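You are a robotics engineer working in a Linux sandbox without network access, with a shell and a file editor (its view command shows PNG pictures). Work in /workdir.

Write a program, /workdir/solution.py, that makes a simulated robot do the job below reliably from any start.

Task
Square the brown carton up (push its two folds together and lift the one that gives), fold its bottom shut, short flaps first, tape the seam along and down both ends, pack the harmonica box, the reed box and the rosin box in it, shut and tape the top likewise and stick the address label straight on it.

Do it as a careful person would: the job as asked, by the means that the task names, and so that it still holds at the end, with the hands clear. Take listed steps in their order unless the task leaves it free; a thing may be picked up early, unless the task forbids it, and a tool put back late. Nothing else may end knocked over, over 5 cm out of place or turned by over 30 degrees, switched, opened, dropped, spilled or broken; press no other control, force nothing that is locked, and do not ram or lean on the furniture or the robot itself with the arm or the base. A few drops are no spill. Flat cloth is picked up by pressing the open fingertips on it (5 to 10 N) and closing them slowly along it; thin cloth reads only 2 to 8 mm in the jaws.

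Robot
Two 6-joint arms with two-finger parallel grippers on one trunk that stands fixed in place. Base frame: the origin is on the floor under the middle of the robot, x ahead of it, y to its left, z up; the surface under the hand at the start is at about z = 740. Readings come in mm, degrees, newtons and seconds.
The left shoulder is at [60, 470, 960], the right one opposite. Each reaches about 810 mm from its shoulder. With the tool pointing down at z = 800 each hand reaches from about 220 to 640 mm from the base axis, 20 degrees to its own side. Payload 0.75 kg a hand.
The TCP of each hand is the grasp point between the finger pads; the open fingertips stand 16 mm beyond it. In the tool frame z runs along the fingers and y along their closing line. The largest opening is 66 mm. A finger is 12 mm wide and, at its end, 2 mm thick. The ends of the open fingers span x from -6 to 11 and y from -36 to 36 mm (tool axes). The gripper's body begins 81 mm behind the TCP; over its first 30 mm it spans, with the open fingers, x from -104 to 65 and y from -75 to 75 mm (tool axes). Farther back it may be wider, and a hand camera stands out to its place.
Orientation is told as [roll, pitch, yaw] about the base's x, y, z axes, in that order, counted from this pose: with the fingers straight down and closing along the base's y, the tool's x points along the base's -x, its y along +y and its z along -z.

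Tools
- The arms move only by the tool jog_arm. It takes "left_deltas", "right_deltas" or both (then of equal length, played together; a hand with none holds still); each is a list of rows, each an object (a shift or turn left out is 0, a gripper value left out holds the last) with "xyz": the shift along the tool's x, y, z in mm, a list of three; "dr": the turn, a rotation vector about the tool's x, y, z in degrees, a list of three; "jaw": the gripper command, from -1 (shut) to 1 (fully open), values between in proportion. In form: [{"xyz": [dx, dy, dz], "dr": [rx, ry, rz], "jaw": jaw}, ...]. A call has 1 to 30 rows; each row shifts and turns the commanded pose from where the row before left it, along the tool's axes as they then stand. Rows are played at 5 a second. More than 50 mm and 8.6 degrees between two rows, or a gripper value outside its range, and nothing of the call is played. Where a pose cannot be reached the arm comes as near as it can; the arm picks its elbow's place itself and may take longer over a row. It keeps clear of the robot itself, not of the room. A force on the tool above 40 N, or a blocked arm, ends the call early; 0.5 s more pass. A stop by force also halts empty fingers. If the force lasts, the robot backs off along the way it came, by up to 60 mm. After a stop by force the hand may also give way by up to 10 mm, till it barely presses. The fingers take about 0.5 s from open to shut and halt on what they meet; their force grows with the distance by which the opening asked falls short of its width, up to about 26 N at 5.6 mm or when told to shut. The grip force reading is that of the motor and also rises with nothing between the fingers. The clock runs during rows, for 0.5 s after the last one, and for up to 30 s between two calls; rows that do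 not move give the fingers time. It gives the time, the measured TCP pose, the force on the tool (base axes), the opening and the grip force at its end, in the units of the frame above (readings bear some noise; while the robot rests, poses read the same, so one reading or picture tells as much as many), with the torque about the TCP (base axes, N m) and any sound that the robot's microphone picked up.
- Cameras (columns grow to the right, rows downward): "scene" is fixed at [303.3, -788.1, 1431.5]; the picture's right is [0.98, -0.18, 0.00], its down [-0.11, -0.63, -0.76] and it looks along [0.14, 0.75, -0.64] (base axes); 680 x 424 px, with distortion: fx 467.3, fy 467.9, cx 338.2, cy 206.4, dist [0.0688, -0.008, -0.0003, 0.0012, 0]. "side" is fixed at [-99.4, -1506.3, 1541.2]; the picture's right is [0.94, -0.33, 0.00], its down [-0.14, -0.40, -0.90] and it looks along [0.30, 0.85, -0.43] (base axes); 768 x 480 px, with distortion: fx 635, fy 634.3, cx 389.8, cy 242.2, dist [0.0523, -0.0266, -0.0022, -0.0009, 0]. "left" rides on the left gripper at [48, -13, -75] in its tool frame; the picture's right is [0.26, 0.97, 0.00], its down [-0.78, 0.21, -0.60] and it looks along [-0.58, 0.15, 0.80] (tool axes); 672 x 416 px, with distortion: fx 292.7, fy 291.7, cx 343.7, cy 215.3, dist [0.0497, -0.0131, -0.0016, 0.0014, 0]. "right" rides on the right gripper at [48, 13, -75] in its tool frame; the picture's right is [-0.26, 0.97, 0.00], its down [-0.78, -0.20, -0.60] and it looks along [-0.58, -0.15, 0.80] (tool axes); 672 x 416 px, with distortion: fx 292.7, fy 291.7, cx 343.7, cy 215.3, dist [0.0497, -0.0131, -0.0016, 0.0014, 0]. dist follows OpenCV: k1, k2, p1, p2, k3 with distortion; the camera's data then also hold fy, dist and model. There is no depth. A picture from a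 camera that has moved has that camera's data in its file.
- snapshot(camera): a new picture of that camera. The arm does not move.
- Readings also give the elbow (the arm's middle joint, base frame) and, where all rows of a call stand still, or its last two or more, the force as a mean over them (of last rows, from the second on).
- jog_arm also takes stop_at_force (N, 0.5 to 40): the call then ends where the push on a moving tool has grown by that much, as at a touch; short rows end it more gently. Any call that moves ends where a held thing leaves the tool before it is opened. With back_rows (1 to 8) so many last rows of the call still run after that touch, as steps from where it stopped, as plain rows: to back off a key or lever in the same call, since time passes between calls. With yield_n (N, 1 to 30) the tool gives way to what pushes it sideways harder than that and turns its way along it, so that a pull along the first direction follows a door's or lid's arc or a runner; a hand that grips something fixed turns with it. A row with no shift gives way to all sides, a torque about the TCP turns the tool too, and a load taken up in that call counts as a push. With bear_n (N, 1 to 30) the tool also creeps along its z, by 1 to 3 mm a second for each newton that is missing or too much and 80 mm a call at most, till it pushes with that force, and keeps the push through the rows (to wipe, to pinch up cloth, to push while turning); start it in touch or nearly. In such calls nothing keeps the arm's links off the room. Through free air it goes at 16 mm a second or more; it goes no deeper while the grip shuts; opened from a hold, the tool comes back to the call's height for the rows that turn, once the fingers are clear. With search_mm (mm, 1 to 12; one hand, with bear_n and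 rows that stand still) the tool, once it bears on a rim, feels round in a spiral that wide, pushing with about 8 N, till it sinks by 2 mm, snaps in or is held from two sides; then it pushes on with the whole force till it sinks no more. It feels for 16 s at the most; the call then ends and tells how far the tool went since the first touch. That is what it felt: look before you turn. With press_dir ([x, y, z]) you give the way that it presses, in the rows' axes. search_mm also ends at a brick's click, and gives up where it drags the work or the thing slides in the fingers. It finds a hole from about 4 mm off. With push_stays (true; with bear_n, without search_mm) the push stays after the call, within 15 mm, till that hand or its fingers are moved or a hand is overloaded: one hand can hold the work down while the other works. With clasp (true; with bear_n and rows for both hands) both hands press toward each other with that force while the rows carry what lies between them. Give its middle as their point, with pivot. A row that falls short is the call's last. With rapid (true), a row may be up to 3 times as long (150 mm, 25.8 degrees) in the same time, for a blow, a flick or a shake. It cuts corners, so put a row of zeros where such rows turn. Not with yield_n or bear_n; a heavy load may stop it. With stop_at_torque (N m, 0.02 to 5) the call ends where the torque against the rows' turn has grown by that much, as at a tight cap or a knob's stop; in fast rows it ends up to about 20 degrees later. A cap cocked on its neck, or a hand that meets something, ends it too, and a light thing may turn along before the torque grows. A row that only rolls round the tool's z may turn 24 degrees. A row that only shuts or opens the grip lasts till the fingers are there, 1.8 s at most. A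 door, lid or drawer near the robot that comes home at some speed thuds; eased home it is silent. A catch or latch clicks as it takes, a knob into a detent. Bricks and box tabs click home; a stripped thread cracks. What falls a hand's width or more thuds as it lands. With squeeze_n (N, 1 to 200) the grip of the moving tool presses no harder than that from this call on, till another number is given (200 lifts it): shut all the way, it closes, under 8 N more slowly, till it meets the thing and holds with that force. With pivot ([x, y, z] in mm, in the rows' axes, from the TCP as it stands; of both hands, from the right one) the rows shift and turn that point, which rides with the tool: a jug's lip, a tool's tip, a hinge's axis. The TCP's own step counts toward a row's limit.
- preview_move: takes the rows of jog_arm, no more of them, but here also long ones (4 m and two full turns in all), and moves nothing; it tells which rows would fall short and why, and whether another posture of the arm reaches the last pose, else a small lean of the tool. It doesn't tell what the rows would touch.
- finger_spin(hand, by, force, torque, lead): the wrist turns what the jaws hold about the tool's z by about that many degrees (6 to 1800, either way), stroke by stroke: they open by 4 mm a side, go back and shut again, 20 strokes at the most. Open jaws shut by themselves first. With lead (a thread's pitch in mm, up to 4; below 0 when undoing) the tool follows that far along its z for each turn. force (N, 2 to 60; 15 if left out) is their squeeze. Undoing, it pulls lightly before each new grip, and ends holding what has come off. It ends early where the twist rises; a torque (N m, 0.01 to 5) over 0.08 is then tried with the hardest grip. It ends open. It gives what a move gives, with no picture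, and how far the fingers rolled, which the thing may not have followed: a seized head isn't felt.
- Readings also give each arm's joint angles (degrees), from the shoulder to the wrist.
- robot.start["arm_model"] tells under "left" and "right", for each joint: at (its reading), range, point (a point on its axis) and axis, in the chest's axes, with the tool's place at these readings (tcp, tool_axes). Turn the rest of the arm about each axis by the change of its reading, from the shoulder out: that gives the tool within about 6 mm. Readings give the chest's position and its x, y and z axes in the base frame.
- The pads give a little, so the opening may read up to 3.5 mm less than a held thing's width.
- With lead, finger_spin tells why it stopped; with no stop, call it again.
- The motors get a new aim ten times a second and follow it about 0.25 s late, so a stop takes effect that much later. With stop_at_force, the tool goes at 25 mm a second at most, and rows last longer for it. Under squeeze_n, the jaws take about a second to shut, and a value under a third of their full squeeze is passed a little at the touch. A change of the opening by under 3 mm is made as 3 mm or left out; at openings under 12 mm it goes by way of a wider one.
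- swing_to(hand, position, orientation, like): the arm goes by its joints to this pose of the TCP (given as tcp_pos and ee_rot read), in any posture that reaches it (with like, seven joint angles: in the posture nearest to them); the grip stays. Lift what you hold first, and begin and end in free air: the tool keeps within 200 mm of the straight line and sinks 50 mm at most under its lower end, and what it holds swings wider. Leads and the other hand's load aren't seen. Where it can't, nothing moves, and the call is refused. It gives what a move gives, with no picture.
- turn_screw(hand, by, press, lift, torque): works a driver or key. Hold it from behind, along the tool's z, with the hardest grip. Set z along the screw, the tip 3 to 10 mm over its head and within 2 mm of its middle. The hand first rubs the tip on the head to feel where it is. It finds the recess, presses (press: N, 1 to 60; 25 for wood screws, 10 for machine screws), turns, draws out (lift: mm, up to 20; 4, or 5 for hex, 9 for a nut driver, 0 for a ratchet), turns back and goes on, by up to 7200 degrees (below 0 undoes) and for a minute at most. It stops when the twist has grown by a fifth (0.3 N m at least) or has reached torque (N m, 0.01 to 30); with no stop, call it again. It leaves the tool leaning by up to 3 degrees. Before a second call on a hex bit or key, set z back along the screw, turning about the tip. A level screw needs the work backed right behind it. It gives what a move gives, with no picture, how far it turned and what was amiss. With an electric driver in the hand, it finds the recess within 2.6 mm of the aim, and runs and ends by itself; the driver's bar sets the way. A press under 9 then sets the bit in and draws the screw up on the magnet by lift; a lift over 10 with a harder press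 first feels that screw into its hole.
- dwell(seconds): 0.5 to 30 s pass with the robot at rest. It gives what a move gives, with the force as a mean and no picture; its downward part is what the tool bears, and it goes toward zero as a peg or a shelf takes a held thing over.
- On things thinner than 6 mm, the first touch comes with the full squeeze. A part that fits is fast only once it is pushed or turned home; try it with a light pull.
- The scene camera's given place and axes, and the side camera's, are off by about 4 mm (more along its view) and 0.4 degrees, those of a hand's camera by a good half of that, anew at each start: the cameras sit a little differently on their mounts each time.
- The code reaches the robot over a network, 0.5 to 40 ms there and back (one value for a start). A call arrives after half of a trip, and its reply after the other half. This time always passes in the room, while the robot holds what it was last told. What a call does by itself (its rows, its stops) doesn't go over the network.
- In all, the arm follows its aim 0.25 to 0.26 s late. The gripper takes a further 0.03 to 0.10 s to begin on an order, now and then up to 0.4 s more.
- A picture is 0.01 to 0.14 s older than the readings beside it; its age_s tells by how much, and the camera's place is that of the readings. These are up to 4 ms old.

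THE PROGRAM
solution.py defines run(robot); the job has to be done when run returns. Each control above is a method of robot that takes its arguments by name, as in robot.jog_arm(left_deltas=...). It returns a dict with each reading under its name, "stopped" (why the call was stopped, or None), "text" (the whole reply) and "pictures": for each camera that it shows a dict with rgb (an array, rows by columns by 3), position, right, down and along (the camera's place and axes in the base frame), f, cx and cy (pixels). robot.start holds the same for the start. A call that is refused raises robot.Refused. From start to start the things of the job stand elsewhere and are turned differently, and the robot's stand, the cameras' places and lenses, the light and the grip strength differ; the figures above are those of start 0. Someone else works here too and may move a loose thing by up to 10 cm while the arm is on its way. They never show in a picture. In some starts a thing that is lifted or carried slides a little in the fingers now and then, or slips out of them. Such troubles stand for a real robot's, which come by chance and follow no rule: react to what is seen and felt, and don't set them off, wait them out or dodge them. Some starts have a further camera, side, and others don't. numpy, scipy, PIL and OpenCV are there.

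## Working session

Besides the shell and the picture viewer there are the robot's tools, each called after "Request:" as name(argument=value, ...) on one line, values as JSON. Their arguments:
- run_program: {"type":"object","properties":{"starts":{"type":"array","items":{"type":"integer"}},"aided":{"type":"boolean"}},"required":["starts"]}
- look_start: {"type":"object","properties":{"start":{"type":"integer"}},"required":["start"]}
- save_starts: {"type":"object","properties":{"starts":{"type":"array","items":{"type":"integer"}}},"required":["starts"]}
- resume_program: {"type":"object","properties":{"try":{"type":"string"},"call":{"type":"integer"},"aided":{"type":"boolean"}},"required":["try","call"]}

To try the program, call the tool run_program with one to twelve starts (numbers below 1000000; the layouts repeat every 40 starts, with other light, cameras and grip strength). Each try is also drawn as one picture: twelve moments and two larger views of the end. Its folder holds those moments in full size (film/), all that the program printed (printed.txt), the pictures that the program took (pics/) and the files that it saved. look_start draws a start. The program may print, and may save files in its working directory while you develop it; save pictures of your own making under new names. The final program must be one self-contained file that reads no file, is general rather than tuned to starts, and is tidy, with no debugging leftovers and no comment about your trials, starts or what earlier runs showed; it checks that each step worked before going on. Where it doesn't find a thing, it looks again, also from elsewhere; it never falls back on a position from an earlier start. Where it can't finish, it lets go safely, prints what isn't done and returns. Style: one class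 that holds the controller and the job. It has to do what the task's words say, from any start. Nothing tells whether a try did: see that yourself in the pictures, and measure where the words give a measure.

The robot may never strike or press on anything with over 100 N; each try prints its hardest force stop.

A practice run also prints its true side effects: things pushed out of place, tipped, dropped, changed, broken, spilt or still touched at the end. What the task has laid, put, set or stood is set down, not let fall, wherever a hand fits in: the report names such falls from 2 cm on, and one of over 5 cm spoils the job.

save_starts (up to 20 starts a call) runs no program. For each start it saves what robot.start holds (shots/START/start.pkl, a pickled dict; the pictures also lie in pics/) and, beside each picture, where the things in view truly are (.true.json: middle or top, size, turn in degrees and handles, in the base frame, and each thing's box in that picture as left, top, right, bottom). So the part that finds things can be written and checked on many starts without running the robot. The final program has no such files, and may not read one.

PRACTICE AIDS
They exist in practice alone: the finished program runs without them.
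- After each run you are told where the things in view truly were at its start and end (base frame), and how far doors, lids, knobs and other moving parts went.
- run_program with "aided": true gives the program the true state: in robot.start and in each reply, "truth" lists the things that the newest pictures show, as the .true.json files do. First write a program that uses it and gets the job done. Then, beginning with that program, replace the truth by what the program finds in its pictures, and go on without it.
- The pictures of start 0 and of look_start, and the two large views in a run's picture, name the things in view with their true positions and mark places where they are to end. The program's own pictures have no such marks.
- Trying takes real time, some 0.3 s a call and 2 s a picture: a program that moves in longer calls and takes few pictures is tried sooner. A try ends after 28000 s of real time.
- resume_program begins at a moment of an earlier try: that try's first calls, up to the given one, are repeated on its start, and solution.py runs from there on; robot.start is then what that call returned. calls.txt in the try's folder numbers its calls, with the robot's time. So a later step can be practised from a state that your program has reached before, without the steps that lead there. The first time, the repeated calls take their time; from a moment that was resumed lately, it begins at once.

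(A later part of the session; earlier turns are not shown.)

```bash
cd /workdir; cat work/src/20_ctl.py
```

```text
class Packer:
    """Drives the two arms, finds the things in the pictures and does the job."""

    def __init__(self, robot):
        self.robot = robot
        self.last = dict(robot.start)
        self.random = np.random.default_rng(0)
        self.offset = {h: np.zeros(6) for h in HANDS}  # true joint angles minus read ones
        self.shift = {h: np.zeros(3) for h in HANDS}  # the shoulder's true place minus its given one
        self.bias = {h: np.zeros(6) for h in HANDS}  # where the joints rest beyond what sag() tells
        self.play = {h: np.zeros(6) for h in HANDS}  # the way each joint last moved
        self.burden = {h: (0, np.zeros(3)) for h in HANDS}  # the weight that a hand carries, and its middle
        self.aimed = {h: self.joints(h) for h in HANDS}
        self.command = {h: forward(h, self.drive(h, self.aimed[h], 0)) for h in HANDS}
        self.anchored = {h: False for h in HANDS}  # whether the robot is known to hold self.command
        self.load = {h: np.zeros((0, 4)) for h in HANDS}  # what a hand carries, as balls
        self.mount = {h: seen_from(self.pose(h), camera_pose(robot.start["pictures"][h])) for h in HANDS}
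        self.skew = {camera: np.zeros(6) for camera in robot.start["pictures"]}  # how each camera is off its given pose
        self.grey = {}  # the table's colour in each camera
        self.things = {}
        self.hoped = []  # how the carton may be after the step in hand
        self.done = set()  # the steps that have been taken
        self.holds = {h: None for h in HANDS}  # the name of what a hand carries
        self.grasp = {}  # a hand's pose in the frame of what it carries
        self.handled = None  # the name of the loose thing that the step in hand is about
        self.cramped = False  # whether the last step failed for want of reach
        self.heard = []  # the sounds so far
        self.home = None  # where the gun belongs
        self.edge, self.end = None, None  # the x of the table's near edge, and the y of its left end
        self.room = {"table": block((500, 0, TABLE - 200), (2000, 3000, 400)),
                     "shelf": block((-100, 0, 690), (566, 1300, 288)),
                     "wall": block((500, 900, 1000), (3000, 500, 2000))}

    # ---- Moving the arms

    def call(self, name, **arguments):
        reply = getattr(self.robot, name)(**arguments)
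        self.last.update(reply)
        self.heard += " ".join(re.findall("heard: (.*)", reply["text"])).replace(",", " ").split()
        return reply

    def joints(self, hand):
        return np.delete(vec(*self.last[hand + "_joint angles"]), 2) + self.offset[hand]

    def pose(self, hand):
        """Where the tool is: its reading, corrected by what the pictures have told of the arm."""
        q = self.joints(hand)
        (p0, axes0), (p1, axes1) = forward(hand, q - self.offset[hand]), shifted(forward(hand, q), self.shift[hand])
        roll, pitch, yaw = self.last[hand + "_ee_rot"]
        return self.last[hand + "_tcp_pos"] + p1 - p0, axes1 @ axes0.T @ rz(yaw) @ ry(pitch) @ rx(roll) @ DOWN

    def goal(self, hand):
        return shifted(forward(hand, self.aimed[hand]), self.shift[hand])

    def postures(self, hand, pose):
        return inverse(hand, shifted(pose, -self.shift[hand]))

    def miss(self, hand):
        """How far something keeps the tool from its goal."""
        return self.pose(hand)[0] - self.goal(hand)[0]

    def gap(self, hand):
        return self.last[hand + "_finger_gap"]

    def drive(self, hand, q, play):
        """The joint command under which the arm comes to rest at q."""
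        weight, middle = self.burden[hand]
        return (q - self.offset[hand] - self.bias[hand] - sag(hand, q) + FRICTION_LAG * play
                + give(hand, q, weight * UP, middle))

    def play_joints(self, paths, hold=0, **options):
        """Plays equally long lists of joint angles, one a hand."""
        paths = {h: list(qs) + [qs[-1]] * hold for h, qs in paths.items()}
        for first in range(0, len(next(iter(paths.values()))), 30):
            rows = {hand: [] for hand in paths}
            for hand, qs in paths.items():
                for q in qs[first:first + 30]:
                    self.play[hand] = np.clip(self.play[hand] + (q - self.aimed[hand]) * 4, -1, 1)
                    (p0, axes0), (p1, axes1) = self.command[hand], forward(hand, self.drive(hand, q, self.play[hand]))
                    rows[hand].append({"xyz": (axes0.T @ (p1 - p0)).tolist(), "dr": turn_between(axes0, axes1).tolist()})
                    self.command[hand], self.aimed[hand] = (p1, axes1), q
            self.jog(rows, **options)

    def jog(self, rows, **options):
        """Plays rows, a list a hand. Raises if the robot stops them."""
        try:
            stopped = self.call("jog_arm", **{hand + "_deltas": rows[hand] for hand in rows}, **options)["stopped"]
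        except self.robot.Refused as refusal:
            stopped = str(refusal)
        if stopped:
            for hand in rows:
                self.aimed[hand], self.play[hand], self.anchored[hand] = self.joints(hand), np.zeros(6), False
                self.command[hand] = forward(hand, self.drive(hand, self.aimed[hand], 0))
            raise RuntimeError("a move was stopped: " + stopped)

    def chain(self, ways, begin, step, angle):
        """Joint angles, a list a hand, from begin along lists of poses in straight lines and small steps. Also gives
        the places of the poses in these lists. None where a pose can't be reached without a jump."""
        paths, marks = {h: [begin[h]] for h in ways}, [0]
        for k in range(len(next(iter(ways.values())))):
            starts = {h: forward(h, paths[h][-1]) for h in ways}
            moves = {h: (ways[h][k][0] - self.shift[h] - p, turn_between(axes, ways[h][k][1])) for h, (p, axes) in starts.items()}
            full = 1 / math.ceil(max(max(np.linalg.norm(d) / step, np.linalg.norm(w) / angle, 1) - 1e-6
                                     for d, w in moves.values()))
            done, stride = 0, full
            while done < 1 - 1e-6:
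                share, found = min(done + stride, 1), {}
                for h, (p, axes) in starts.items():
                    pose = p + share * moves[h][0], axes @ turn(share * moves[h][1])
                    found[h] = next((q for q in inverse(h, pose) if np.abs(q - paths[h][-1]).max() < 2 * angle + 4), None)
                if any(q is None for q in found.values()):
                    stride /= 2
                    if stride < full / 10:
                        return None
                    continue
                done, stride = share, min(2 * stride, full)
                for h in ways:
                    paths[h].append(found[h])
            marks.append(len(paths[h]) - 1)
        return paths, marks

    def follow(self, ways, step=20, angle=5, **options):
        """Takes one hand or both along lists of poses in straight lines."""
        found = self.chain(ways, self.aimed, step, angle)
        if not found:
            raise RuntimeError("a pose is out of reach")
        if len(found[1]) > 1:
            self.play_joints({h: path[1:] for h, path in found[0].items()}, **options)

    def go(self, hand, *poses, **options):
        self.follow({hand: poses}, **options)

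    def nudge(self, hand, by, **options):
        self.go(hand, shifted(self.goal(hand), by), **options)

    def settle(self, poses, rounds=2, axes=(1, 1, 1)):
        """Brings the tools' points to those of these poses, along the base's axes named, by aiming beyond them."""
        for _ in range(rounds):
            lacks = {h: (pose[0] - self.pose(h)[0]) * axes for h, pose in poses.items()}
            if max(np.linalg.norm(lack) for lack in lacks.values()) < 1:
                break
            aims = {h: np.clip(self.goal(h)[0] + lacks[h], pose[0] - 20, pose[0] + 20) for h, pose in poses.items()}
            self.follow({h: [shifted(self.goal(h), (aims[h] - self.goal(h)[0]) * axes)] for h in poses}, step=6, hold=1)

    def grip(self, gaps, **options):
        """Sets the opening of one hand or both."""
        self.jog({hand: [{"jaw": 2 * gap / OPENING - 1}] * 3 for hand, gap in gaps.items()}, **options)

    def learn(self, hand):
        """In free air: takes what the arm is off its goal into the next commands."""
        self.bias[hand] += 0.6 * np.clip(self.joints(hand) - self.aimed[hand], -3, 3)

    def swing(self, hand, target):
        """In free air: moves the arm by its joints, and so sets its command outright, which rows only add to."""
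        q = self.drive(hand, target, self.play[hand])
        position, axes = forward(hand, q)
        angles = Rotation.from_matrix(axes @ DOWN.T).as_euler("xyz", degrees=True)
        try:
            reply = self.call("swing_to", hand=hand, position=position.tolist(), orientation=angles.tolist(),
                              like=np.insert(q, 2, 0).tolist())
        except self.robot.Refused as refusal:
            self.note("swing refused", refusal)
            return False
        self.aimed[hand], self.command[hand], self.anchored[hand] = target, (position, axes), not reply["stopped"]
        return True

    def adopt(self, hand):
        """Goes on from where the arm is, after it has failed to follow."""
        self.aimed[hand], self.play[hand], self.anchored[hand] = self.joints(hand), np.zeros(6), False
        if not self.swing(hand, self.aimed[hand]):
            raise RuntimeError(f"the {hand} arm doesn't follow")

    # ---- Keeping clear of things

    def balls(self, hand, q, gap=None):
        """The arm and what it carries as balls (x, y, z, radius) in the base frame."""
        (tcp, axes), elbow, wrist, _ = linkage(hand, q)
        finger = FINGER + (0, (self.gap(hand) if gap is None else gap) / 2, 0, 0)
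        tool = carried((tcp, axes), np.vstack([finger, finger * (1, -1, 1, 1), GRIPPER, self.load[hand]]))
        links = np.vstack([np.linspace(wrist, elbow, 7), np.linspace(elbow, SHOULDER[hand], 6)[1:]])
        return np.vstack([tool, np.column_stack([links, np.full(len(links), 45)])]) + (*self.shift[hand], 0)

    def clearance(self, hand, q, ignore=(), other=None, fingers=True, gap=None):
        """The least distance from the arm to the room, to its own upper part and to the other arm's balls."""
        balls = self.balls(hand, q, gap)[0 if fingers else 2 * len(FINGER):]
        column = [(*SHOULDER[h][:2], z, 85) for h in HANDS for z in (860, 930)]
        return min(room_between(balls, self.obstacles(*ignore)), distance(balls[:-12], np.vstack([balls[-5:], column])) - 10,
                   math.inf if other is None else distance(balls, other) - 10)

    def obstacles(self, *ignore):
        return [box for name, boxes in self.room.items() if name not in ignore for box in boxes]

    def other_arm(self, hand):
        return self.balls(OTHER[hand], self.aimed[OTHER[hand]])

    def route(self, hand, target):
        """The legs, as pairs of joint angles, of a way through free air to target."""
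        start, other = self.aimed[hand], self.other_arm(hand)
        ends = [(forward(hand, q)[0], self.clearance(hand, q, other=other) - 3) for q in (start, target)]

        def clear(q):
            tcp = forward(hand, q)[0]
            need = min([30] + [room + 0.15 * np.linalg.norm(tcp - place) for place, room in ends])
            return self.clearance(hand, q, other=other) >= need

        def free(a, b):
            path = [q for leg in legs(a, b) for q in strides(hand, *leg)]
            return all(clear(q) for q in path[3::4]) and all(clear(q) for q in path)

        def exits(q):
            poses = [shifted(backed(forward(hand, q), back), rise * UP) for back, rise in ((0, 60), (50, 30), (0, 150), (80, 100))]
            return ([c for pose in poses for c in inverse(hand, pose) if np.abs(c - q).max() < 60]
                    + [vec(q[0], -15, 110, *q[3:]), vec(15, -25, 115, *q[3:])])

        nodes, fresh, known = [start, target], exits(start) + exits(target), {}
        for spread in np.linspace(1, 3, 6):
            nodes += [q for q in fresh if slack(q) > 5 and abs(q[4]) > 14 and clear(q)]
            costs = np.array([[20 + np.abs((b - a) * (2, 2, 1.5, 1, 1, 0.7)).max() + 60 * (a[4] * b[4] < 0) for b in nodes]
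                              for a in nodes])
            while True:
                for edge, fine in known.items():
                    costs[edge] *= fine
                before = dijkstra(costs, indices=0, return_predecessors=True)[1]
                if before[1] < 0:
                    break
                edges = [(before[1], 1)]
                while edges[0][0]:
                    edges.insert(0, (before[edges[0][0]], edges[0][0]))
                for i, j in edges:
                    if (i, j) not in known:
                        known[i, j] = known[j, i] = free(nodes[i], nodes[j])
                    if not known[i, j]:
                        break
                else:
                    return [leg for i, j in edges for leg in legs(nodes[i], nodes[j])]
            fresh = [start + self.random.random() * (target - start) + vec(0, -12, -8, 0, 0, 0)
                     + spread * self.random.normal(0, (12, 12, 12, 25, 25, 25)) for _ in range(25)]
        raise RuntimeError(f"the {hand} arm finds no free way")

    def travel(self, hand, target):
        """Takes the arm through free air to these joint angles."""
        for _ in range(3):
            for straightens, group in itertools.groupby(self.route(hand, target), lambda leg: leg[0][4] * leg[1][4] < 0):
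                path = [q for leg in group for q in strides(hand, *leg)]
                if not (straightens and self.swing(hand, path[-1])):
                    self.play_joints({hand: path})
                if np.abs(self.joints(hand) - path[-1]).max() > 12:
                    self.note("astray", self.joints(hand), path[-1])
                    self.adopt(hand)
                    break
            else:
                if not self.anchored[hand]:
                    self.swing(hand, target)
                self.learn(hand)
                return
        raise RuntimeError(f"the {hand} arm doesn't get where it is sent")

    def rate(self, hand, poses, ignore=(), gap=None, other=None, absent=()):
        """The best way to hold the arm along poses, as a score and the joint angles at each; under 0 it won't do."""
        ways = [(-1000, [self.aimed[hand]])]
        for first in self.postures(hand, poses[0]) if all(self.postures(hand, pose) for pose in poses) else ():
            found = self.chain({hand: poses[1:]}, {hand: first}, 60, 15)
            if not found:
                continue
            path = found[0][hand]
            score = min(min(slack(q) - 4, abs(q[4]) - 10, (q[2] - 26) * 0.7, 25) for q in path)
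            if score > 0:
                room = min(self.clearance(hand, q, ignore, other, False, gap) for q in path)
                score = min(score, room - 3, self.clearance(hand, first, absent, other, True, gap) - 5)
            ways.append((score, [path[k] for k in found[1]]))
        return max(ways, key=lambda way: self.handiness(hand, *way))

    def handiness(self, hand, score, path):
        """A score, raised a little if the arm hasn't far to go."""
        return score + (score > 0) * 10 / (1 + np.abs(path[0] - self.aimed[hand]).max() / 100)

    def best_score(self, hand, way, options=((),), **checks):
        return max((self.rate(hand, way(*option), **checks)[0] for option in options), default=-1)

    def ready(self, way, options, common=((),), **checks):
        """Takes one arm or both to the beginning of those poses way(hand, *common option, *own option) that suit them
        best and keep them apart. Gives these poses and their options, by hands."""
        def rated(hand, shared):
            other = self.other_arm(hand) if len(options) == 1 else None
            entries = [(*self.rate(hand, way(hand, *shared, *own), other=other, **checks), (*shared, *own)) for own in options[hand]]
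            return [SimpleNamespace(hand=hand, score=self.handiness(hand, score, path), first=path[0], option=option,
                                    balls=[self.balls(hand, q) for q in path])
                    for score, path, option in sorted(entries, key=lambda entry: -self.handiness(hand, *entry[:2]))[:8] if score >= 0]

        def merit(plans):
            rooms = [distance(a, b) - 5 for a, b in zip(plans[0].balls, plans[1].balls)] if plans[1:] else []
            return min([plan.score for plan in plans] + rooms) + 0.01 * sum(plan.score for plan in plans)

        choices = [plans for shared in common for plans in itertools.product(*[rated(hand, shared) for hand in options])]
        plans = max(choices, key=merit, default=None)
        if plans is None or merit(plans) < 0:
            raise RuntimeError("there is no room or reach for the next move")
        self.note("chosen", *[(plan.hand, plan.option) for plan in plans], "score %.0f" % merit(plans))
        if plans[1:] and self.clearance(plans[0].hand, plans[0].first, tuple(self.room), self.other_arm(plans[0].hand)) < 40:
            self.clear_for(plans[0].hand)
        for plan in plans:
            self.travel(plan.hand, plan.first)
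        return {plan.hand: way(plan.hand, *plan.option) for plan in plans}, {plan.hand: plan.option for plan in plans}

    def ready_one(self, hand, way, options=((),), **checks):
        ways, chosen = self.ready(lambda _, *option: way(*option), {hand: list(options)}, **checks)
        return ways[hand], chosen[hand]

    def clear_for(self, hand):
        """Takes the other arm out of the way."""
        self.travel(OTHER[hand], REST)
```

```bash
cd /workdir; cat work/src/40_plan.py work/src/50_square.py
```

```text
    # ---- Making room

    def spot(self, wish, reaches, overhang):
        """The carton's place near wish that is on the table, clear of the feeder and within reaches of the two shoulders."""
        rim = rim_of(LENGTH, BREADTH, (20, 75))

        def merit(by):
            balls = carried(shifted(wish, by), rim)
            rooms = (balls[:, 0].min() - max(self.edge - overhang, 205),
                     room_between(balls, self.room["label"] + self.room["clutter"]) - 20,
                     *[reach - np.linalg.norm((wish[0] + by - SHOULDER[hand])[:2]) for hand, reach in zip(HANDS, reaches)])
            return -np.sum(np.minimum(rooms, 0) ** 2) - 0.5 * np.linalg.norm(by)

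        return shifted(wish, max((vec(x, y, 0) for x in range(-48, 90, 4) for y in range(-40, 72, 4)), key=merit))

    def folding_place(self):
        return self.spot(level(374, -129, TABLE, -47), (678, 500), 35)

    def taping_place(self):
        return self.spot(level(378, -148, TABLE, -47), (700, 510), 35)

    def packing_place(self):
        return self.spot(level(335, -35, TABLE, -85), (568, 580), 15)

    def squaring_room(self, flat):
        """How well the flat carton can be squared where flat puts it, with the small boxes out of the way; under 0 it can't."""
        checks = {"ignore": ("carton", "table", *ITEMS), "absent": ITEMS}
        fold = placed(flat, LEFT_FOLD)
        sweep = np.vstack([carried(fold, lattice(np.linspace(-137, 137, 7), np.linspace(-330, 20, 9), (75,), 0)),
                           carried(flat, rim_of(205, 137, (8,)))])
        room = min(room_between(sweep, self.obstacles(*checks["ignore"])) + 3, 28 - abs(wrap(yaw_of(flat) + 90)),
                   carried(flat, lattice((-215, 215), (-30,), (0,)))[:, 0].min() - self.edge)
        tube = placed(level(0, -235, BREADTH, -90), (ORIGIN[0], rx(90)))
        for hand, way, options in ((RIGHT, poking, [()]), (LEFT, stopping, [(90,), (-90,)]), (RIGHT, forking, [(90,), (-90,)]),
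                                   (LEFT, lambda *hold: [on_tube(tube, *hold)], TUBE_HOLDS)):
            if room >= 0:
                room = min(room, self.best_score(hand, lambda *option: [placed(fold, pose) for pose in way(*option)], options,
                                                 gap=OPENING * (way is forking), **checks))
        return room

    def squaring_place(self):
        """The flat carton's place if it can be squared there, else a near one at which it can, or None."""
        flat = self.things["carton"].frame
        if self.squaring_room(flat) > 0.5:
            return flat
        places = sorted(itertools.product(range(345, 461, 12), range(-310, -110, 12), (yaw_of(flat), *range(-106, -73, 4))),
                        key=lambda p: math.hypot(p[0] - 390, p[1] + 250, 2 * (p[2] + 90)) + 90 * (p[2] != yaw_of(flat)))
        best = 1.5, None
        for x, y, yaw in places:
            best = max(best, (self.squaring_room(level(x, y, TABLE, yaw)), level(x, y, TABLE, yaw)), key=lambda entry: entry[0])
            if best[0] > 5:
                break
        return best[1]

    def lies_flat(self):
        carton = self.things["carton"]
        return carton.shape is flat_shape or carton.shape is tube_shape and carton.extras[0] < 20

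    def gun_room(self, grasp, frame=None):
        tool = placed(frame or self.things["gun"].frame, grasp)
        return self.best_score(RIGHT, lambda: [shifted(tool, 80 * UP), tool], ignore=("gun",), gap=50)

    def moving_grasp(self, *frames):
        """A grasp with which the gun can be taken or laid at all of frames, or None."""
        return next((grasp for least in (3, 0) for grasp in MOVING_GRASPS
                     if all(self.gun_room(grasp, frame) > least for frame in frames)), None)

    def move_gun_aside(self):
        """Lays the gun where it can be taken for taping and leaves room to square the carton."""
        gun = self.things["gun"]
        for x, y in sorted(itertools.product(range(-30, 121, 30), range(0, -181, -30)), key=lambda by: math.hypot(*by)):
            aside = level(*self.home[0] + (x, y, 0), min(yaw_of(self.home), 15))
            self.register("gun", moved(gun, aside))
            fits = (room_between(carried(aside, GUN), self.room["clutter"]) > 10 and self.gun_room(TAPING_GRASP) > 5
                    and self.moving_grasp(gun.frame, aside) and (not self.lies_flat() or self.squaring_place()))
            self.register("gun", gun)
            if fits:
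                return self.move_gun(aside)
        raise RuntimeError("there is no other place for the gun")

    def zones(self, flat):
        """The parts of the table that the work needs, if the carton is squared where flat puts it."""
        return (blocks(flat, ((-80, 0, 0), (590, 300, 100))) + blocks(self.things["carton"].frame, ((0, 0, 0), (440, 300, 100)))
                + blocks(self.folding_place(), ((0, 0, 0), (340, 260, 100))) + blocks(self.packing_place(), ((-60, 0, 0), (470, 260, 100))))

    def park(self, name, zones):
        """Sets a small box down on the table at the left, outside zones."""
        known = self.things[name]

        def free(frame):
            box, with_fingers = footprint(known, frame), footprint(known, frame, 22)
            return (box[:, 0].min() > self.edge + 5 and box[:, 1].max() < self.end - 5 and room_between(box, zones) > 10
                    and room_between(with_fingers, self.obstacles("table", name)) > 16)

        spots = sorted(itertools.product(range(260, 580, 10), range(160, 440, 10), (0, 90)),
                       key=lambda p: math.hypot(p[0] - 290, 3 * (p[1] - 280)) + p[2])
        frames = (level(x, y, known.frame[0][2], yaw) for x, y, yaw in spots)
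        spot = next(filter(free, frames), None)
        if spot is None:
            raise RuntimeError(f"there is no room for the {name}")
        self.carry(name, [[placed(spot, level(0, 0, up, about)) for up in (60, 0)] for about in (0, 180)])

    def flat_room(self, *frames):
        """The room that the flat carton has, up to 20 mm, when it is slid from each of frames to the next."""
        frames = [frame for pair in zip(frames, frames[1:]) for frame in between(*pair, 5)[1:]]
        balls = np.vstack([carried(frame, rim_of(205, 137, (8,))) for frame in frames])
        return min(room_between(balls, self.obstacles("carton", "table", "shelf")), balls[:, 0].min() - 90,
                   min(frame[0][0] for frame in frames) - self.edge - 70, 20)

    def slide_flat(self, goal):
        """Slides the flat carton to goal. If it has to be turned, both hands do this on the way where there is most room."""
        start = self.things["carton"].frame
        spots = rim_of(180, 112, (10,))[:, :3]

        def room(via):
            turning = between((via, start[1]), (via, goal[1]), 3)
            reach = max(min(math.dist(spot[:2], SHOULDER[LEFT][:2]) for spot in frame[0] + spots @ frame[1].T if spot[0] > 235)
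                        for frame in turning)
            return min(self.flat_room(start, *turning, goal), 2 * (615 - reach))

        if apart(start, goal)[1] > 1:
            via = max((start[0] + by for by in SLIDES),
                      key=lambda via: room(via) - 0.03 * (2 * np.linalg.norm(via - start[0]) + np.linalg.norm(via - goal[0])))
            if room(via) < -2 or self.cramped:
                for _ in range(7):
                    self.swivel_flat(goal)
            else:
                if np.linalg.norm(via - start[0]) > 10:
                    self.drag("carton", (via, start[1]), [10 * UP])
                for turned in between((via, start[1]), (via, goal[1]), math.ceil(apart(start, goal)[1] / 32) + 1)[1:]:
                    self.drag("carton", turned, spots[::3], HANDS)
        flat = self.things["carton"].frame
        if self.squaring_room(flat) < 2:
            self.drag("carton", (goal[0], flat[1]), [10 * UP])

    def swivel_flat(self, goal):
        """Turns the flat carton toward goal with the right hand alone: dragged by a corner, it trails round a point beyond its middle."""
        start = self.things["carton"].frame
        about = np.clip(wrap(yaw_of(goal) - yaw_of(start)), -24, 24)

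        def swivelled(flat, corner):
            return placed(placed(flat, level(*-0.6 * corner[:2], 0, about)), level(*0.6 * corner[:2], 0, 0))

        def merit(option):
            via, corner = shifted(start, option[0]), option[1]
            frames = via, swivelled(via, corner)
            inside = min(carried(frame, np.array([(*corner, 0)]))[0, 0] for frame in frames) - self.edge - 20
            return min(self.flat_room(start, *frames), inside) - 0.03 * np.linalg.norm(option[0]) - 2 * option[0].any()

        if abs(about) < 4:
            return
        for by, corner in sorted(itertools.product(SLIDES, lattice((-180, 180), (-112, 112), (10,))[:, :3]), key=merit, reverse=True):
            via = shifted(start, by)
            if self.best_score(RIGHT, lambda *hold: self.dragging(RIGHT, via, swivelled(via, corner), corner, *hold), drag_holds(0, 13),
                               ignore=("carton",)) > 3:
                if by.any():
                    self.drag("carton", via, [10 * UP])
                return self.drag("carton", swivelled(self.things["carton"].frame, corner), [corner])

    def dragging(self, hand, start, goal, spot, tilt, roll):
        """A hand's poses for dragging a thing from start to goal by a spot on it. Two hands take opposite spots."""
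        tool = lean(heading(start[0] - SHOULDER[hand]), tilt, roll)
        poses = [tip_at(frame[0] + frame[1] @ (spot * (SIDE[hand], SIDE[hand], 1)), tool) for frame in between(start, goal, 4)]
        return [shifted(poses[0], 60 * UP), *poses, shifted(poses[-1], 60 * UP)]

    def drag_alone(self, name, goal, spots):
        """Drags a thing to goal by the first of spots that one of the hands can follow. Tells whether one can."""
        start = self.things[name].frame
        for holds, spot, hand in itertools.product((drag_holds(0, 13), drag_holds(20)), spots, HANDS[::-1]):
            if self.best_score(hand, lambda *hold: self.dragging(hand, start, goal, spot, *hold), holds, ignore=(name,)) > 0:
                self.clear_for(hand)
                self.drag(name, goal, [spot], (hand,), holds)
                return True
        return False

    def drag(self, name, goal, spots, hands=(RIGHT,), holds=drag_holds(0, 13)):
        """Slides a thing to goal with the shut fingertips of one hand or both pressed on it, and looks where it has got to."""
        known = self.things[name]
        self.grip({hand: 0 for hand in hands})
        ways, _ = self.ready(lambda hand, *option: self.dragging(hand, known.frame, goal, *option), {hand: holds for hand in hands},
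                             [(spot,) for spot in spots], ignore=(name,))
        self.confirm(name)
        self.follow(part(ways, 1, 2), step=8)
        pressed = {hand: [pressing(hand, pose, -5 * UP) for pose in ways[hand][1:-1]] for hand in hands}
        self.follow(pressed, step=7, hold=1)
        self.settle({hand: (vec(*ways[hand][-2][0][:2], self.goal(hand)[0][2]), None) for hand in hands}, 3, (1, 1, 0))
        self.show("dragged")
        self.follow(part(ways, -2), step=10)
        self.locate(name, moved(known, goal), known, hands=HANDS if name == "carton" else hands)

    # ---- Squaring the carton

    def square_up(self, over=138):
        """Pushes the carton's two folds together, lifts the one that gives, and bends the creases so that they stay square."""
        carton = self.things["carton"]
        fold, angle = placed(carton.frame, LEFT_FOLD), 0 if carton.shape is flat_shape else carton.extras[0]

        def follow(step=8, **ways):
            self.follow({hand: [placed(fold, pose) for pose in poses] for hand, poses in ways.items()}, step=step)

        def ready(hand, way, options=((),)):
            return self.ready_one(hand, lambda *option: [placed(fold, pose) for pose in way(*option)], options, ignore=("carton",))[1]

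        self.grip({LEFT: 0, RIGHT: 0})
        roll, = ready(LEFT, stopping, [(90,), (-90,)])
        if angle < 9:
            ready(RIGHT, poking)
            self.confirm("carton")
            follow(6, left=[stop(roll, 0, 0, 12)], right=[poke(0, 0, 10, -4)])
            self.confirm("carton")
            self.hope_for(tube_shape, extras=(15,))
            self.touch_table(LEFT, 4)
            self.touch_table(RIGHT, 4.5)
            follow(6, left=[stop(roll, 0)], right=[poke(0, 0)])
            self.show("in")
            angles = [0, 4, 8, 16, 25, 35, 45, 55, 65, 55, 45, 35, 25]
            pushes = np.interp(angles, (8, 25), (1.2, 0.3))
            follow(left=[stop(roll, push) for push in pushes[:9]], right=[poke(*step) for step in zip(angles, pushes)][:9])
            self.show("65")
            follow(left=[stop(roll, push) for push in pushes[9:]], right=[poke(*step) for step in zip(angles, pushes)][9:])
            follow(right=[poke(25, 0, 20, 8), poke(25, 0, 30, 60)])
            self.show("poked")
            angle = 14
        else:
            follow(6, left=[stop(roll, 0, 0, 12), stop(roll)])
        self.grip({RIGHT: OPENING})
        twist, = ready(RIGHT, lambda roll: forking(roll, angle), [(90,), (-90,)])
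        follow(20, right=[fork(twist, angle, 0, 0, 25, 8)])
        follow(right=[fork(twist, angle, 0, 0, 0, 3), *[fork(twist, a) for a in np.linspace(angle, 70, 10)[1:]]])
        self.show("70")
        follow(left=[stop(roll, 0, 0, 0, 12), stop(roll, 0, SHIFT, 0, 10)], right=[fork(twist, 70), fork(twist, 70, SHIFT)])
        follow(right=[fork(twist, a, SHIFT) for a in (76, 82, 87)])
        for _ in range(3):
            pushed = (self.miss(LEFT) @ fold[1])[1] + 2
            lead = pushed - (self.miss(RIGHT) @ fold[1])[1]
            follow(right=[fork(twist, 87, SHIFT - lead)])
        self.show("87")
        follow(10, left=[stop(roll, 0, SHIFT, 30, 20), stop(roll, 0, SHIFT, 90, 70)],
               right=[fork(twist, 92, SHIFT - lead), fork(twist, 100, SHIFT - (lead + pushed) / 2)])
        self.travel(LEFT, REST)
        angles = np.linspace(104, over, 10)
        slides = [SHIFT - pushed + max(0, 170 * (cos(110) - cos(a))) for a in angles]
        self.hoped = [thing(tube_shape, "brown", placed(carton.frame, level(slides[-1], 0, 0, 0)), (a,)) for a in (90, 60, 15)]
        follow(6, right=[fork(twist, *step) for step in zip(angles, slides)])
        self.show("over")
        for _ in range(2):
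            self.call("dwell", seconds=30)
        self.show("dwelt")
        follow(right=[*[fork(twist, a, slides[-1]) for a in np.linspace(over, 88, 10)], fork(twist, 88, slides[-1], 0, 20, 45)])
        self.show("free")
        self.review()

    def touch_table(self, hand, depth):
        """With the fingertips aimed depth into the table: takes the height at which they rest as the table's."""
        self.note("touch", hand, self.miss(hand)[2] - depth)
        self.shift[hand] = self.shift[hand] - np.clip(self.miss(hand)[2] - depth, -2, 2) * UP
```

```bash
cd /workdir; cat work/src/35_survey.py work/src/70_tape.py
```

```text
    def register(self, name, found):
        """Keeps a thing that was found, and takes it as an obstacle."""
        self.things[name] = found
        if name in ("gun", "label"):
            self.room[name] = blocks(found.frame, *(GUN_BOXES if name == "gun" else FEEDER_BOXES))
        else:
            corners = np.vstack(found.shape(*found.extras))
            self.room[name] = blocks(found.frame, ((corners.max(axis=0) + corners.min(axis=0)) / 2, np.ptp(corners, axis=0)))

    def find(self, sought, views, within=2000, twins=(0,)):
        """Searches and fits a thing. Of its turns by twins, which look much alike, it keeps the one that fits best."""
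        self.search(sought, views, within)
        tries = [moved(sought, (sought.frame[0], sought.frame[1] @ rz(twin))) for twin in twins]
        for each in tries:
            self.fit([each], views)
        return max(tries, key=lambda each: each.agreement)

    def fixed_views(self):
        return [self.snap(camera) for camera in self.skew if camera not in HANDS]

    def look(self, hand, target, sights):
        """Takes a picture of target with a hand's camera, from the best of sights: azimuth, tilt and distance."""
        place, axes = self.mount[hand]

        def way(azimuth, tilt, reach, roll):
            sight = lean(azimuth, tilt, roll)
            tool = sight @ rz(90) @ rx(-10) @ axes.T
            return [(target - reach * sight[:, 2] - tool @ place, tool)]

        options = [(*sight, roll) for sight in sights for roll in (0, 45, -45, 90, -90)]
        self.ready_one(hand, way, options)
        return self.snap(hand)

    def looks(self, target, hands, aside=0):
        """Pictures of target from the hands, with open fingers, and from the fixed cameras."""
        if any(self.gap(hand) < 60 for hand in hands):
            self.grip({hand: OPENING for hand in hands})
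        views = []
        for hand in hands:
            azimuth = heading(target - SHOULDER[hand]) + aside
            views.append(self.look(hand, target, [(azimuth + by, tilt, 470) for by in (0, -15, 15) for tilt in (35, 48)]))
        return views + self.fixed_views()

    def identify(self, guesses, views):
        """The guess that fits the pictures best, once it is fitted; None if none fits, even after a search. The first
        guess, which is the likeliest, wins a near tie."""
        def merit(entry):
            return entry[1].agreement + 0.04 * (entry[0] is guesses[0])

        def best_of(tries):
            for _, each in tries:
                self.fit([each], views)
            return max(tries, key=merit)

        for within in (0, 150, 2000):
            tries = [(each, moved(each, each.frame)) for each in guesses]
            for _, each in tries if within else ():
                self.search(each, views, within, sorted(range(-180, 180, 4), key=abs)[:90 if each.shape is gun_shape else 45])
            best = best_of(tries)
            rivals = [(each, moved(each, best[1].frame)) for each in guesses if each.shape is best[1].shape is not box_shape]
            if rivals[1:]:
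                best = max(best, best_of(rivals), key=merit)
            if best[1].agreement > 0.5:
                return best[1]
        return None

    def locate(self, name, *guesses, hands=HANDS):
        """Looks at a thing, if need be from several sides. It is expected as one of guesses, or else as it last was."""
        guesses = guesses or [self.things[name]]
        self.register(name, guesses[0])
        frame, views = guesses[0].frame, []
        for aside in (0, 35, -35):
            views += self.looks(frame[0] + frame[1] @ np.vstack(guesses[0].shape(*guesses[0].extras)).mean(axis=0), hands, aside)
            found = self.identify(guesses, views)
            if found:
                self.register(name, found)
                return found
        raise RuntimeError(f"the {name} isn't found")

    def glance(self, name, *hands):
        """Looks at a thing from where the hands are, and gives its place."""
        found = self.identify([self.things[name]], [self.snap(hand) for hand in hands] + self.fixed_views())
        if found:
            self.register(name, found)
        return self.things[name].frame

    def confirm(self, name, *hands):
        """Checks that a thing has stayed in its place, and gives this. Raises if it hasn't."""
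        before = self.things[name].frame
        if any(apart(self.glance(name, *hands), before) > (12, 8)):
            raise RuntimeError(f"the {name} has moved")
        return self.things[name].frame

    def in_hand(self, hand, spread):
        """Looks how what a hand holds lies in it, and gives the hand's pose in its frame."""
        known = self.things[self.holds[hand]]
        held = thing(known.shape, known.colour, placed(self.pose(hand), seen_from(self.grasp[hand], ORIGIN)), (), spread)
        self.fit([held], [self.snap(camera) for camera in self.skew])
        if held.agreement < 0.3:
            raise RuntimeError(f"the {self.holds[hand]} isn't seen in the {hand} hand")
        return seen_from(held.frame, self.pose(hand))

    def hope_for(self, shape=None, frame=None, extras=None):
        """Notes a way in which the step in hand may leave the carton."""
        now = self.things["carton"]
        self.hoped.append(thing(shape or now.shape, "brown", frame or now.frame, now.extras if extras is None else extras))

    def review(self):
        """Looks at what has become of the carton."""
        hoped, self.hoped = self.hoped, []
        self.locate("carton", *hoped, self.things["carton"])

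    def survey(self):
        """Looks the table over, finds the things, and learns from their outlines how the arms and cameras are off."""
        self.room["unseen"] = block((500, 0, 780), (900, 1500, 80)) + block((820, -250, 880), (400, 700, 300))
        self.travel(RIGHT, REST)
        views = []
        for jitter in (0, 5):
            for hand in HANDS:
                for q in SURVEY[hand]:
                    self.travel(hand, q + jitter * vec(1, -1, -1, 1, 1, 1))
                    views.append(self.snap(hand))
                self.travel(hand, REST)
            views += self.fixed_views()
            if self.find_all(views):
                break
        else:
            raise RuntimeError("not all things were found")
        del self.room["unseen"]
        self.home = self.things["gun"].frame
        self.map_table(views)

    def find_all(self, views):
        self.learn_grey(views)
        flat = thing(flat_shape, "brown", level(0, 0, TABLE, 0))
        self.search(flat, views, turns=range(0, 180, 4))
        flats = [thing(flat_shape, "brown", (flat.frame[0], flat.frame[1] @ rz(about))) for about in (0, 180)]
        for each in flats:
            self.fit([each], views, (25, 18, 12, 8, 5, 4), calibrate=True)
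        found = {"carton": max(flats, key=lambda each: each.agreement)}
        self.fit([found["carton"]], views, (12, 8, 5), calibrate=True)
        for name, size in ITEMS.items():
            found[name] = self.find(small_box(name, ORIGIN, size[2]), views, twins=(0, 90))
        found["gun"] = self.find(thing(gun_shape, "blue", level(0, 0, TABLE + 29, 0)), views)
        found["label"] = label = self.find(thing(label_shape, "white", level(0, 0, TABLE + 75, 0)), views)
        label.frame = level(*label.frame[0], wrap(yaw_of(label.frame), 180))
        self.fit(list(found.values()), views, (5, 4, 3), calibrate=True)
        for name, each in found.items():
            self.register(name, each)
        return min(each.agreement for each in found.values()) > 0.45

    def map_table(self, views):
        """Finds the bare table and its near edge, and takes whatever else stands at its far side as an obstacle."""
        colours = np.array([self.from_above(view, view.balanced, TABLE) for view in views])
        sight = np.array([self.from_above(view, view.hidden, TABLE, 1) == 0 for view in views])
        shade = colours.mean(axis=3)
        grey = sight & (np.ptp(colours, axis=3) < 0.07 * shade) & (np.abs(shade - 1) < 0.35)
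        bare = cv2.medianBlur((grey.sum(axis=0) > 0.3 * sight.sum(axis=0)).astype(np.uint8), 5)
        blue = np.ma.median(np.ma.array(colours[..., 2], mask=~sight), axis=0)  # the table is bluer than the floor
        xs, ys = GRID[1:-1, 0, 0], GRID[0, 1:-1, 1]
        rise = np.ma.median(blue[2:] - blue[:-2], axis=1)
        self.edge = xs[np.argmax(rise * (xs > 180) * (xs < 400))]
        fall = np.ma.median((blue[:, :-2] - blue[:, 2:])[1:-1][np.abs(xs - self.edge - 150) < 140], axis=0)
        self.end = ys[np.argmax(fall * (ys > 330))]
        known = [box for name in self.things for box in self.room[name]]
        other = [(x, y) for x, y in GRID[1::3, 1::3][cv2.dilate(bare, np.ones((5, 5)))[1::3, 1::3] == 0]
                 if x > self.edge + 400 and room_between(vec((x, y, TABLE, 0)), known) > 45]
        self.room["clutter"] = [box for middle in range(-700, 461, 60)
                                for box in block((190 + min([x for x, y in other if abs(y - middle) <= 30] + [900]), middle, 880), (400, 60, 280))]

    # ---- Taping

    def take_gun(self, grasp):
        """Takes the gun, which lies on its side, by its handle."""
        self.handled, gun = "gun", self.things["gun"].frame
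        self.grip({RIGHT: OPENING})
        self.ready_one(RIGHT, lambda: [shifted(placed(gun, grasp), up * UP) for up in (80, 0)], ignore=("gun",), gap=50)
        self.go(RIGHT, shifted(placed(self.confirm("gun", RIGHT), grasp), 35 * UP))
        gun = self.confirm("gun", RIGHT)
        tool = placed(gun, grasp)
        self.grip({RIGHT: 50})
        self.go(RIGHT, tool, step=8)
        self.settle({RIGHT: tool})
        self.grip({RIGHT: 0}, squeeze_n=200)
        self.take(RIGHT, "gun", 23, seen_from(gun, self.pose(RIGHT)), GUN, 4.5)
        self.go(RIGHT, shifted(tool, 30 * UP), shifted(tool, 110 * UP), step=8)
        self.show("lifted", ("scene",))

    def put_back(self, hand, place=None):
        """Lays what a hand holds where it was taken from, or at place; or as near to this as it can."""
        def way(x, about):
            frame = placed(shifted(place or self.things[self.holds[hand]].frame, (x, 0, 0)), level(0, 0, 0, about))
            return [shifted(frame, up * UP) for up in (90, 45, 0)]

        def reached(route):
            return self.best_score(hand, lambda: [placed(pose, self.grasp[hand]) for pose in route[:2]]) > 0

        route = next(filter(reached, itertools.starmap(way, itertools.product((0, 12, -12, 30, 60), (0, 8, -8)))), way(0, 0))
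        self.ready_one(hand, lambda: [placed(pose, self.grasp[hand]) for pose in route[:2]])
        self.set_down(hand, route, min(self.gap(hand) + 28, OPENING))

    def move_gun(self, place):
        self.take_gun(self.moving_grasp(self.things["gun"].frame, place) or MOVING_GRASPS[0])
        self.put_back(RIGHT, place)
        self.confirm("gun", RIGHT)

    def steady(self, top):
        """Presses the shut left fingertips on the far flap, so that the carton stays in place. Gives the pose above that spot."""
        def way(*hold):
            return [placed(top, tip_at((-10, 60 + height / 2, 2 + height), lean(*hold))) for height in (40, 0)]

        self.grip({LEFT: 0})
        (above, on), _ = self.ready_one(LEFT, way, itertools.product((-45, -60, -75), (50, 60), (0, 180)), ignore=("carton",))
        self.go(LEFT, on, pressing(LEFT, on, -15 * UP), step=6)
        return above

    def plan_strip(self, top, grasp, force, dabbing):
        """The stretches of a strip with the gun as square to both ends as the arm can hold it: so it twists least in the fingers."""
        def fits(*pitches):
            found = self.chain({RIGHT: sum(taping(top, grasp, *pitches), [])}, self.aimed, 20, 5)
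            return found and all(q[2] > 20 and self.clearance(RIGHT, q, ("carton",), fingers=False) > 6 for q in found[0][RIGHT])

        high = next(filter(fits, range(124 if dabbing else 128, 96, -4)), 96)
        for low in range(14, 33, 2):
            if fits(high, low):
                self.note("pitches", high, low)
                return taping(top, grasp, high, low, force, dabbing)
        raise RuntimeError("the gun doesn't reach along the seam")

    def roll(self, *poses):
        """Takes the gun along poses, and tells whether tape was heard to unwind."""
        before = len(self.heard)
        self.go(RIGHT, *poses, step=5, hold=1)
        self.note("heard", self.heard[before:])
        return "rip" in self.heard[before:]

    def tape(self):
        """Holds the flaps shut with the left hand, and tapes up the right end, along the seam and down the left end."""
        top = self.hold_shut()
        self.take_gun(TAPING_GRASP)
        score, path = self.rate(RIGHT, sum(taping(top, self.grasp[RIGHT]), []), ("carton",))
        self.note("taping score", score)
        if score < 0:
            raise RuntimeError("the gun doesn't reach along the seam")
        self.travel(RIGHT, path[0])
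        for force, dabbing, rips in ((4.5, False, 2), (4.5, True, 2), (5.5, False, 2), (5.2, True, 1)):
            # The gun's weight swivels it between the pads, by four fifths of what the pictures make of it.
            grasp = between(self.grasp[RIGHT], self.in_hand(RIGHT, (5, 1, 5, 1, 6, 1)), 6)[4]
            top = self.glance("carton")
            up, first, second, down, cut = self.plan_strip(top, grasp, force, dabbing)
            self.go(RIGHT, up[0])
            self.settle({RIGHT: up[0]})
            self.heard = []
            for poses in [[pose] for pose in up[1:]] if dabbing else [up[1:]]:
                self.roll(*poses)
            if " ".join(self.heard).split("snap")[-1].count("rip") >= rips:
                self.show("on"); self.roller(top, grasp)
                break
            self.note("NO RIP")
            self.go(RIGHT, shifted(up[-1], 30 * top[1][:, 0]), up[0], step=8)
        else:
            raise RuntimeError("the tape doesn't stick")
        self.heard = []
        self.roll(*first)
        self.show("half"); self.roller(top, grasp)
        self.go(LEFT, shifted(self.pose(LEFT), 15 * UP), placed(top, tip_at((-130, 30, 60), lean(-10, 45, 0))), step=10)
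        above = self.steady(top)
        self.roll(*second)
        whole = "snap" not in self.heard
        for deeper in (0, 5):
            self.go(RIGHT, down[0], step=8)
            sticks = self.roll(*[shifted(pose, deeper * top[1][:, 0]) for pose in down[1:3]])
            self.show("second"); self.roller(top, grasp)
            self.go(RIGHT, down[3], step=6)
            if sticks:
                break
            self.note("NO RIP LEFT")
        self.go(RIGHT, *cut, step=10)
        self.go(LEFT, above, step=10)
        self.put_back(RIGHT)
        self.review()
        self.check_tape()
        if not whole:
            raise RuntimeError("the strip isn't whole")

    def check_tape(self):
        """Looks along the seam from both ends. Raises unless the flaps are shut and the tape runs down both ends."""
        carton = self.things["carton"]
        if min(carton.extras) < 75:
            raise RuntimeError("the flaps have sprung open")
        for hand in HANDS:
            end, azimuth = SIDE[hand], yaw_of(carton.frame) + 90 + 90 * SIDE[hand]
            view = self.look(hand, carton.frame[0] + carton.frame[1] @ (end * 70, 0, 0),
                             [(azimuth + by, tilt, 300) for by in (0, -25, 25, -45, 45) for tilt in (40, 55)])
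            for xs, zs in ((np.arange(10, 115, 5), (2,)), ((LENGTH,), np.arange(-32, -7, 4))):
                on, beside = (self.brownness(view, carried(carton.frame, lattice(end * vec(*xs), ys, zs))) for ys in ((-8, 8), (-55, 55)))
                self.note("tape", hand, np.percentile(on, (20, 50)) * 100, np.percentile(beside, (50, 90)) * 100)
                if np.percentile(on, 20) < np.median(beside) + 0.025:
                    raise RuntimeError(f"the tape is missing at the {hand} end")

    def brownness(self, view, balls):
        """How deep the colour is at these points: the tape's is deeper than the card's."""
        colours = sample(view.balanced, project(view, self.eye(view), balls[:, :3])[None])[0]
        return 1 - colours[:, 2] / (colours[:, 0] + 0.01)
```

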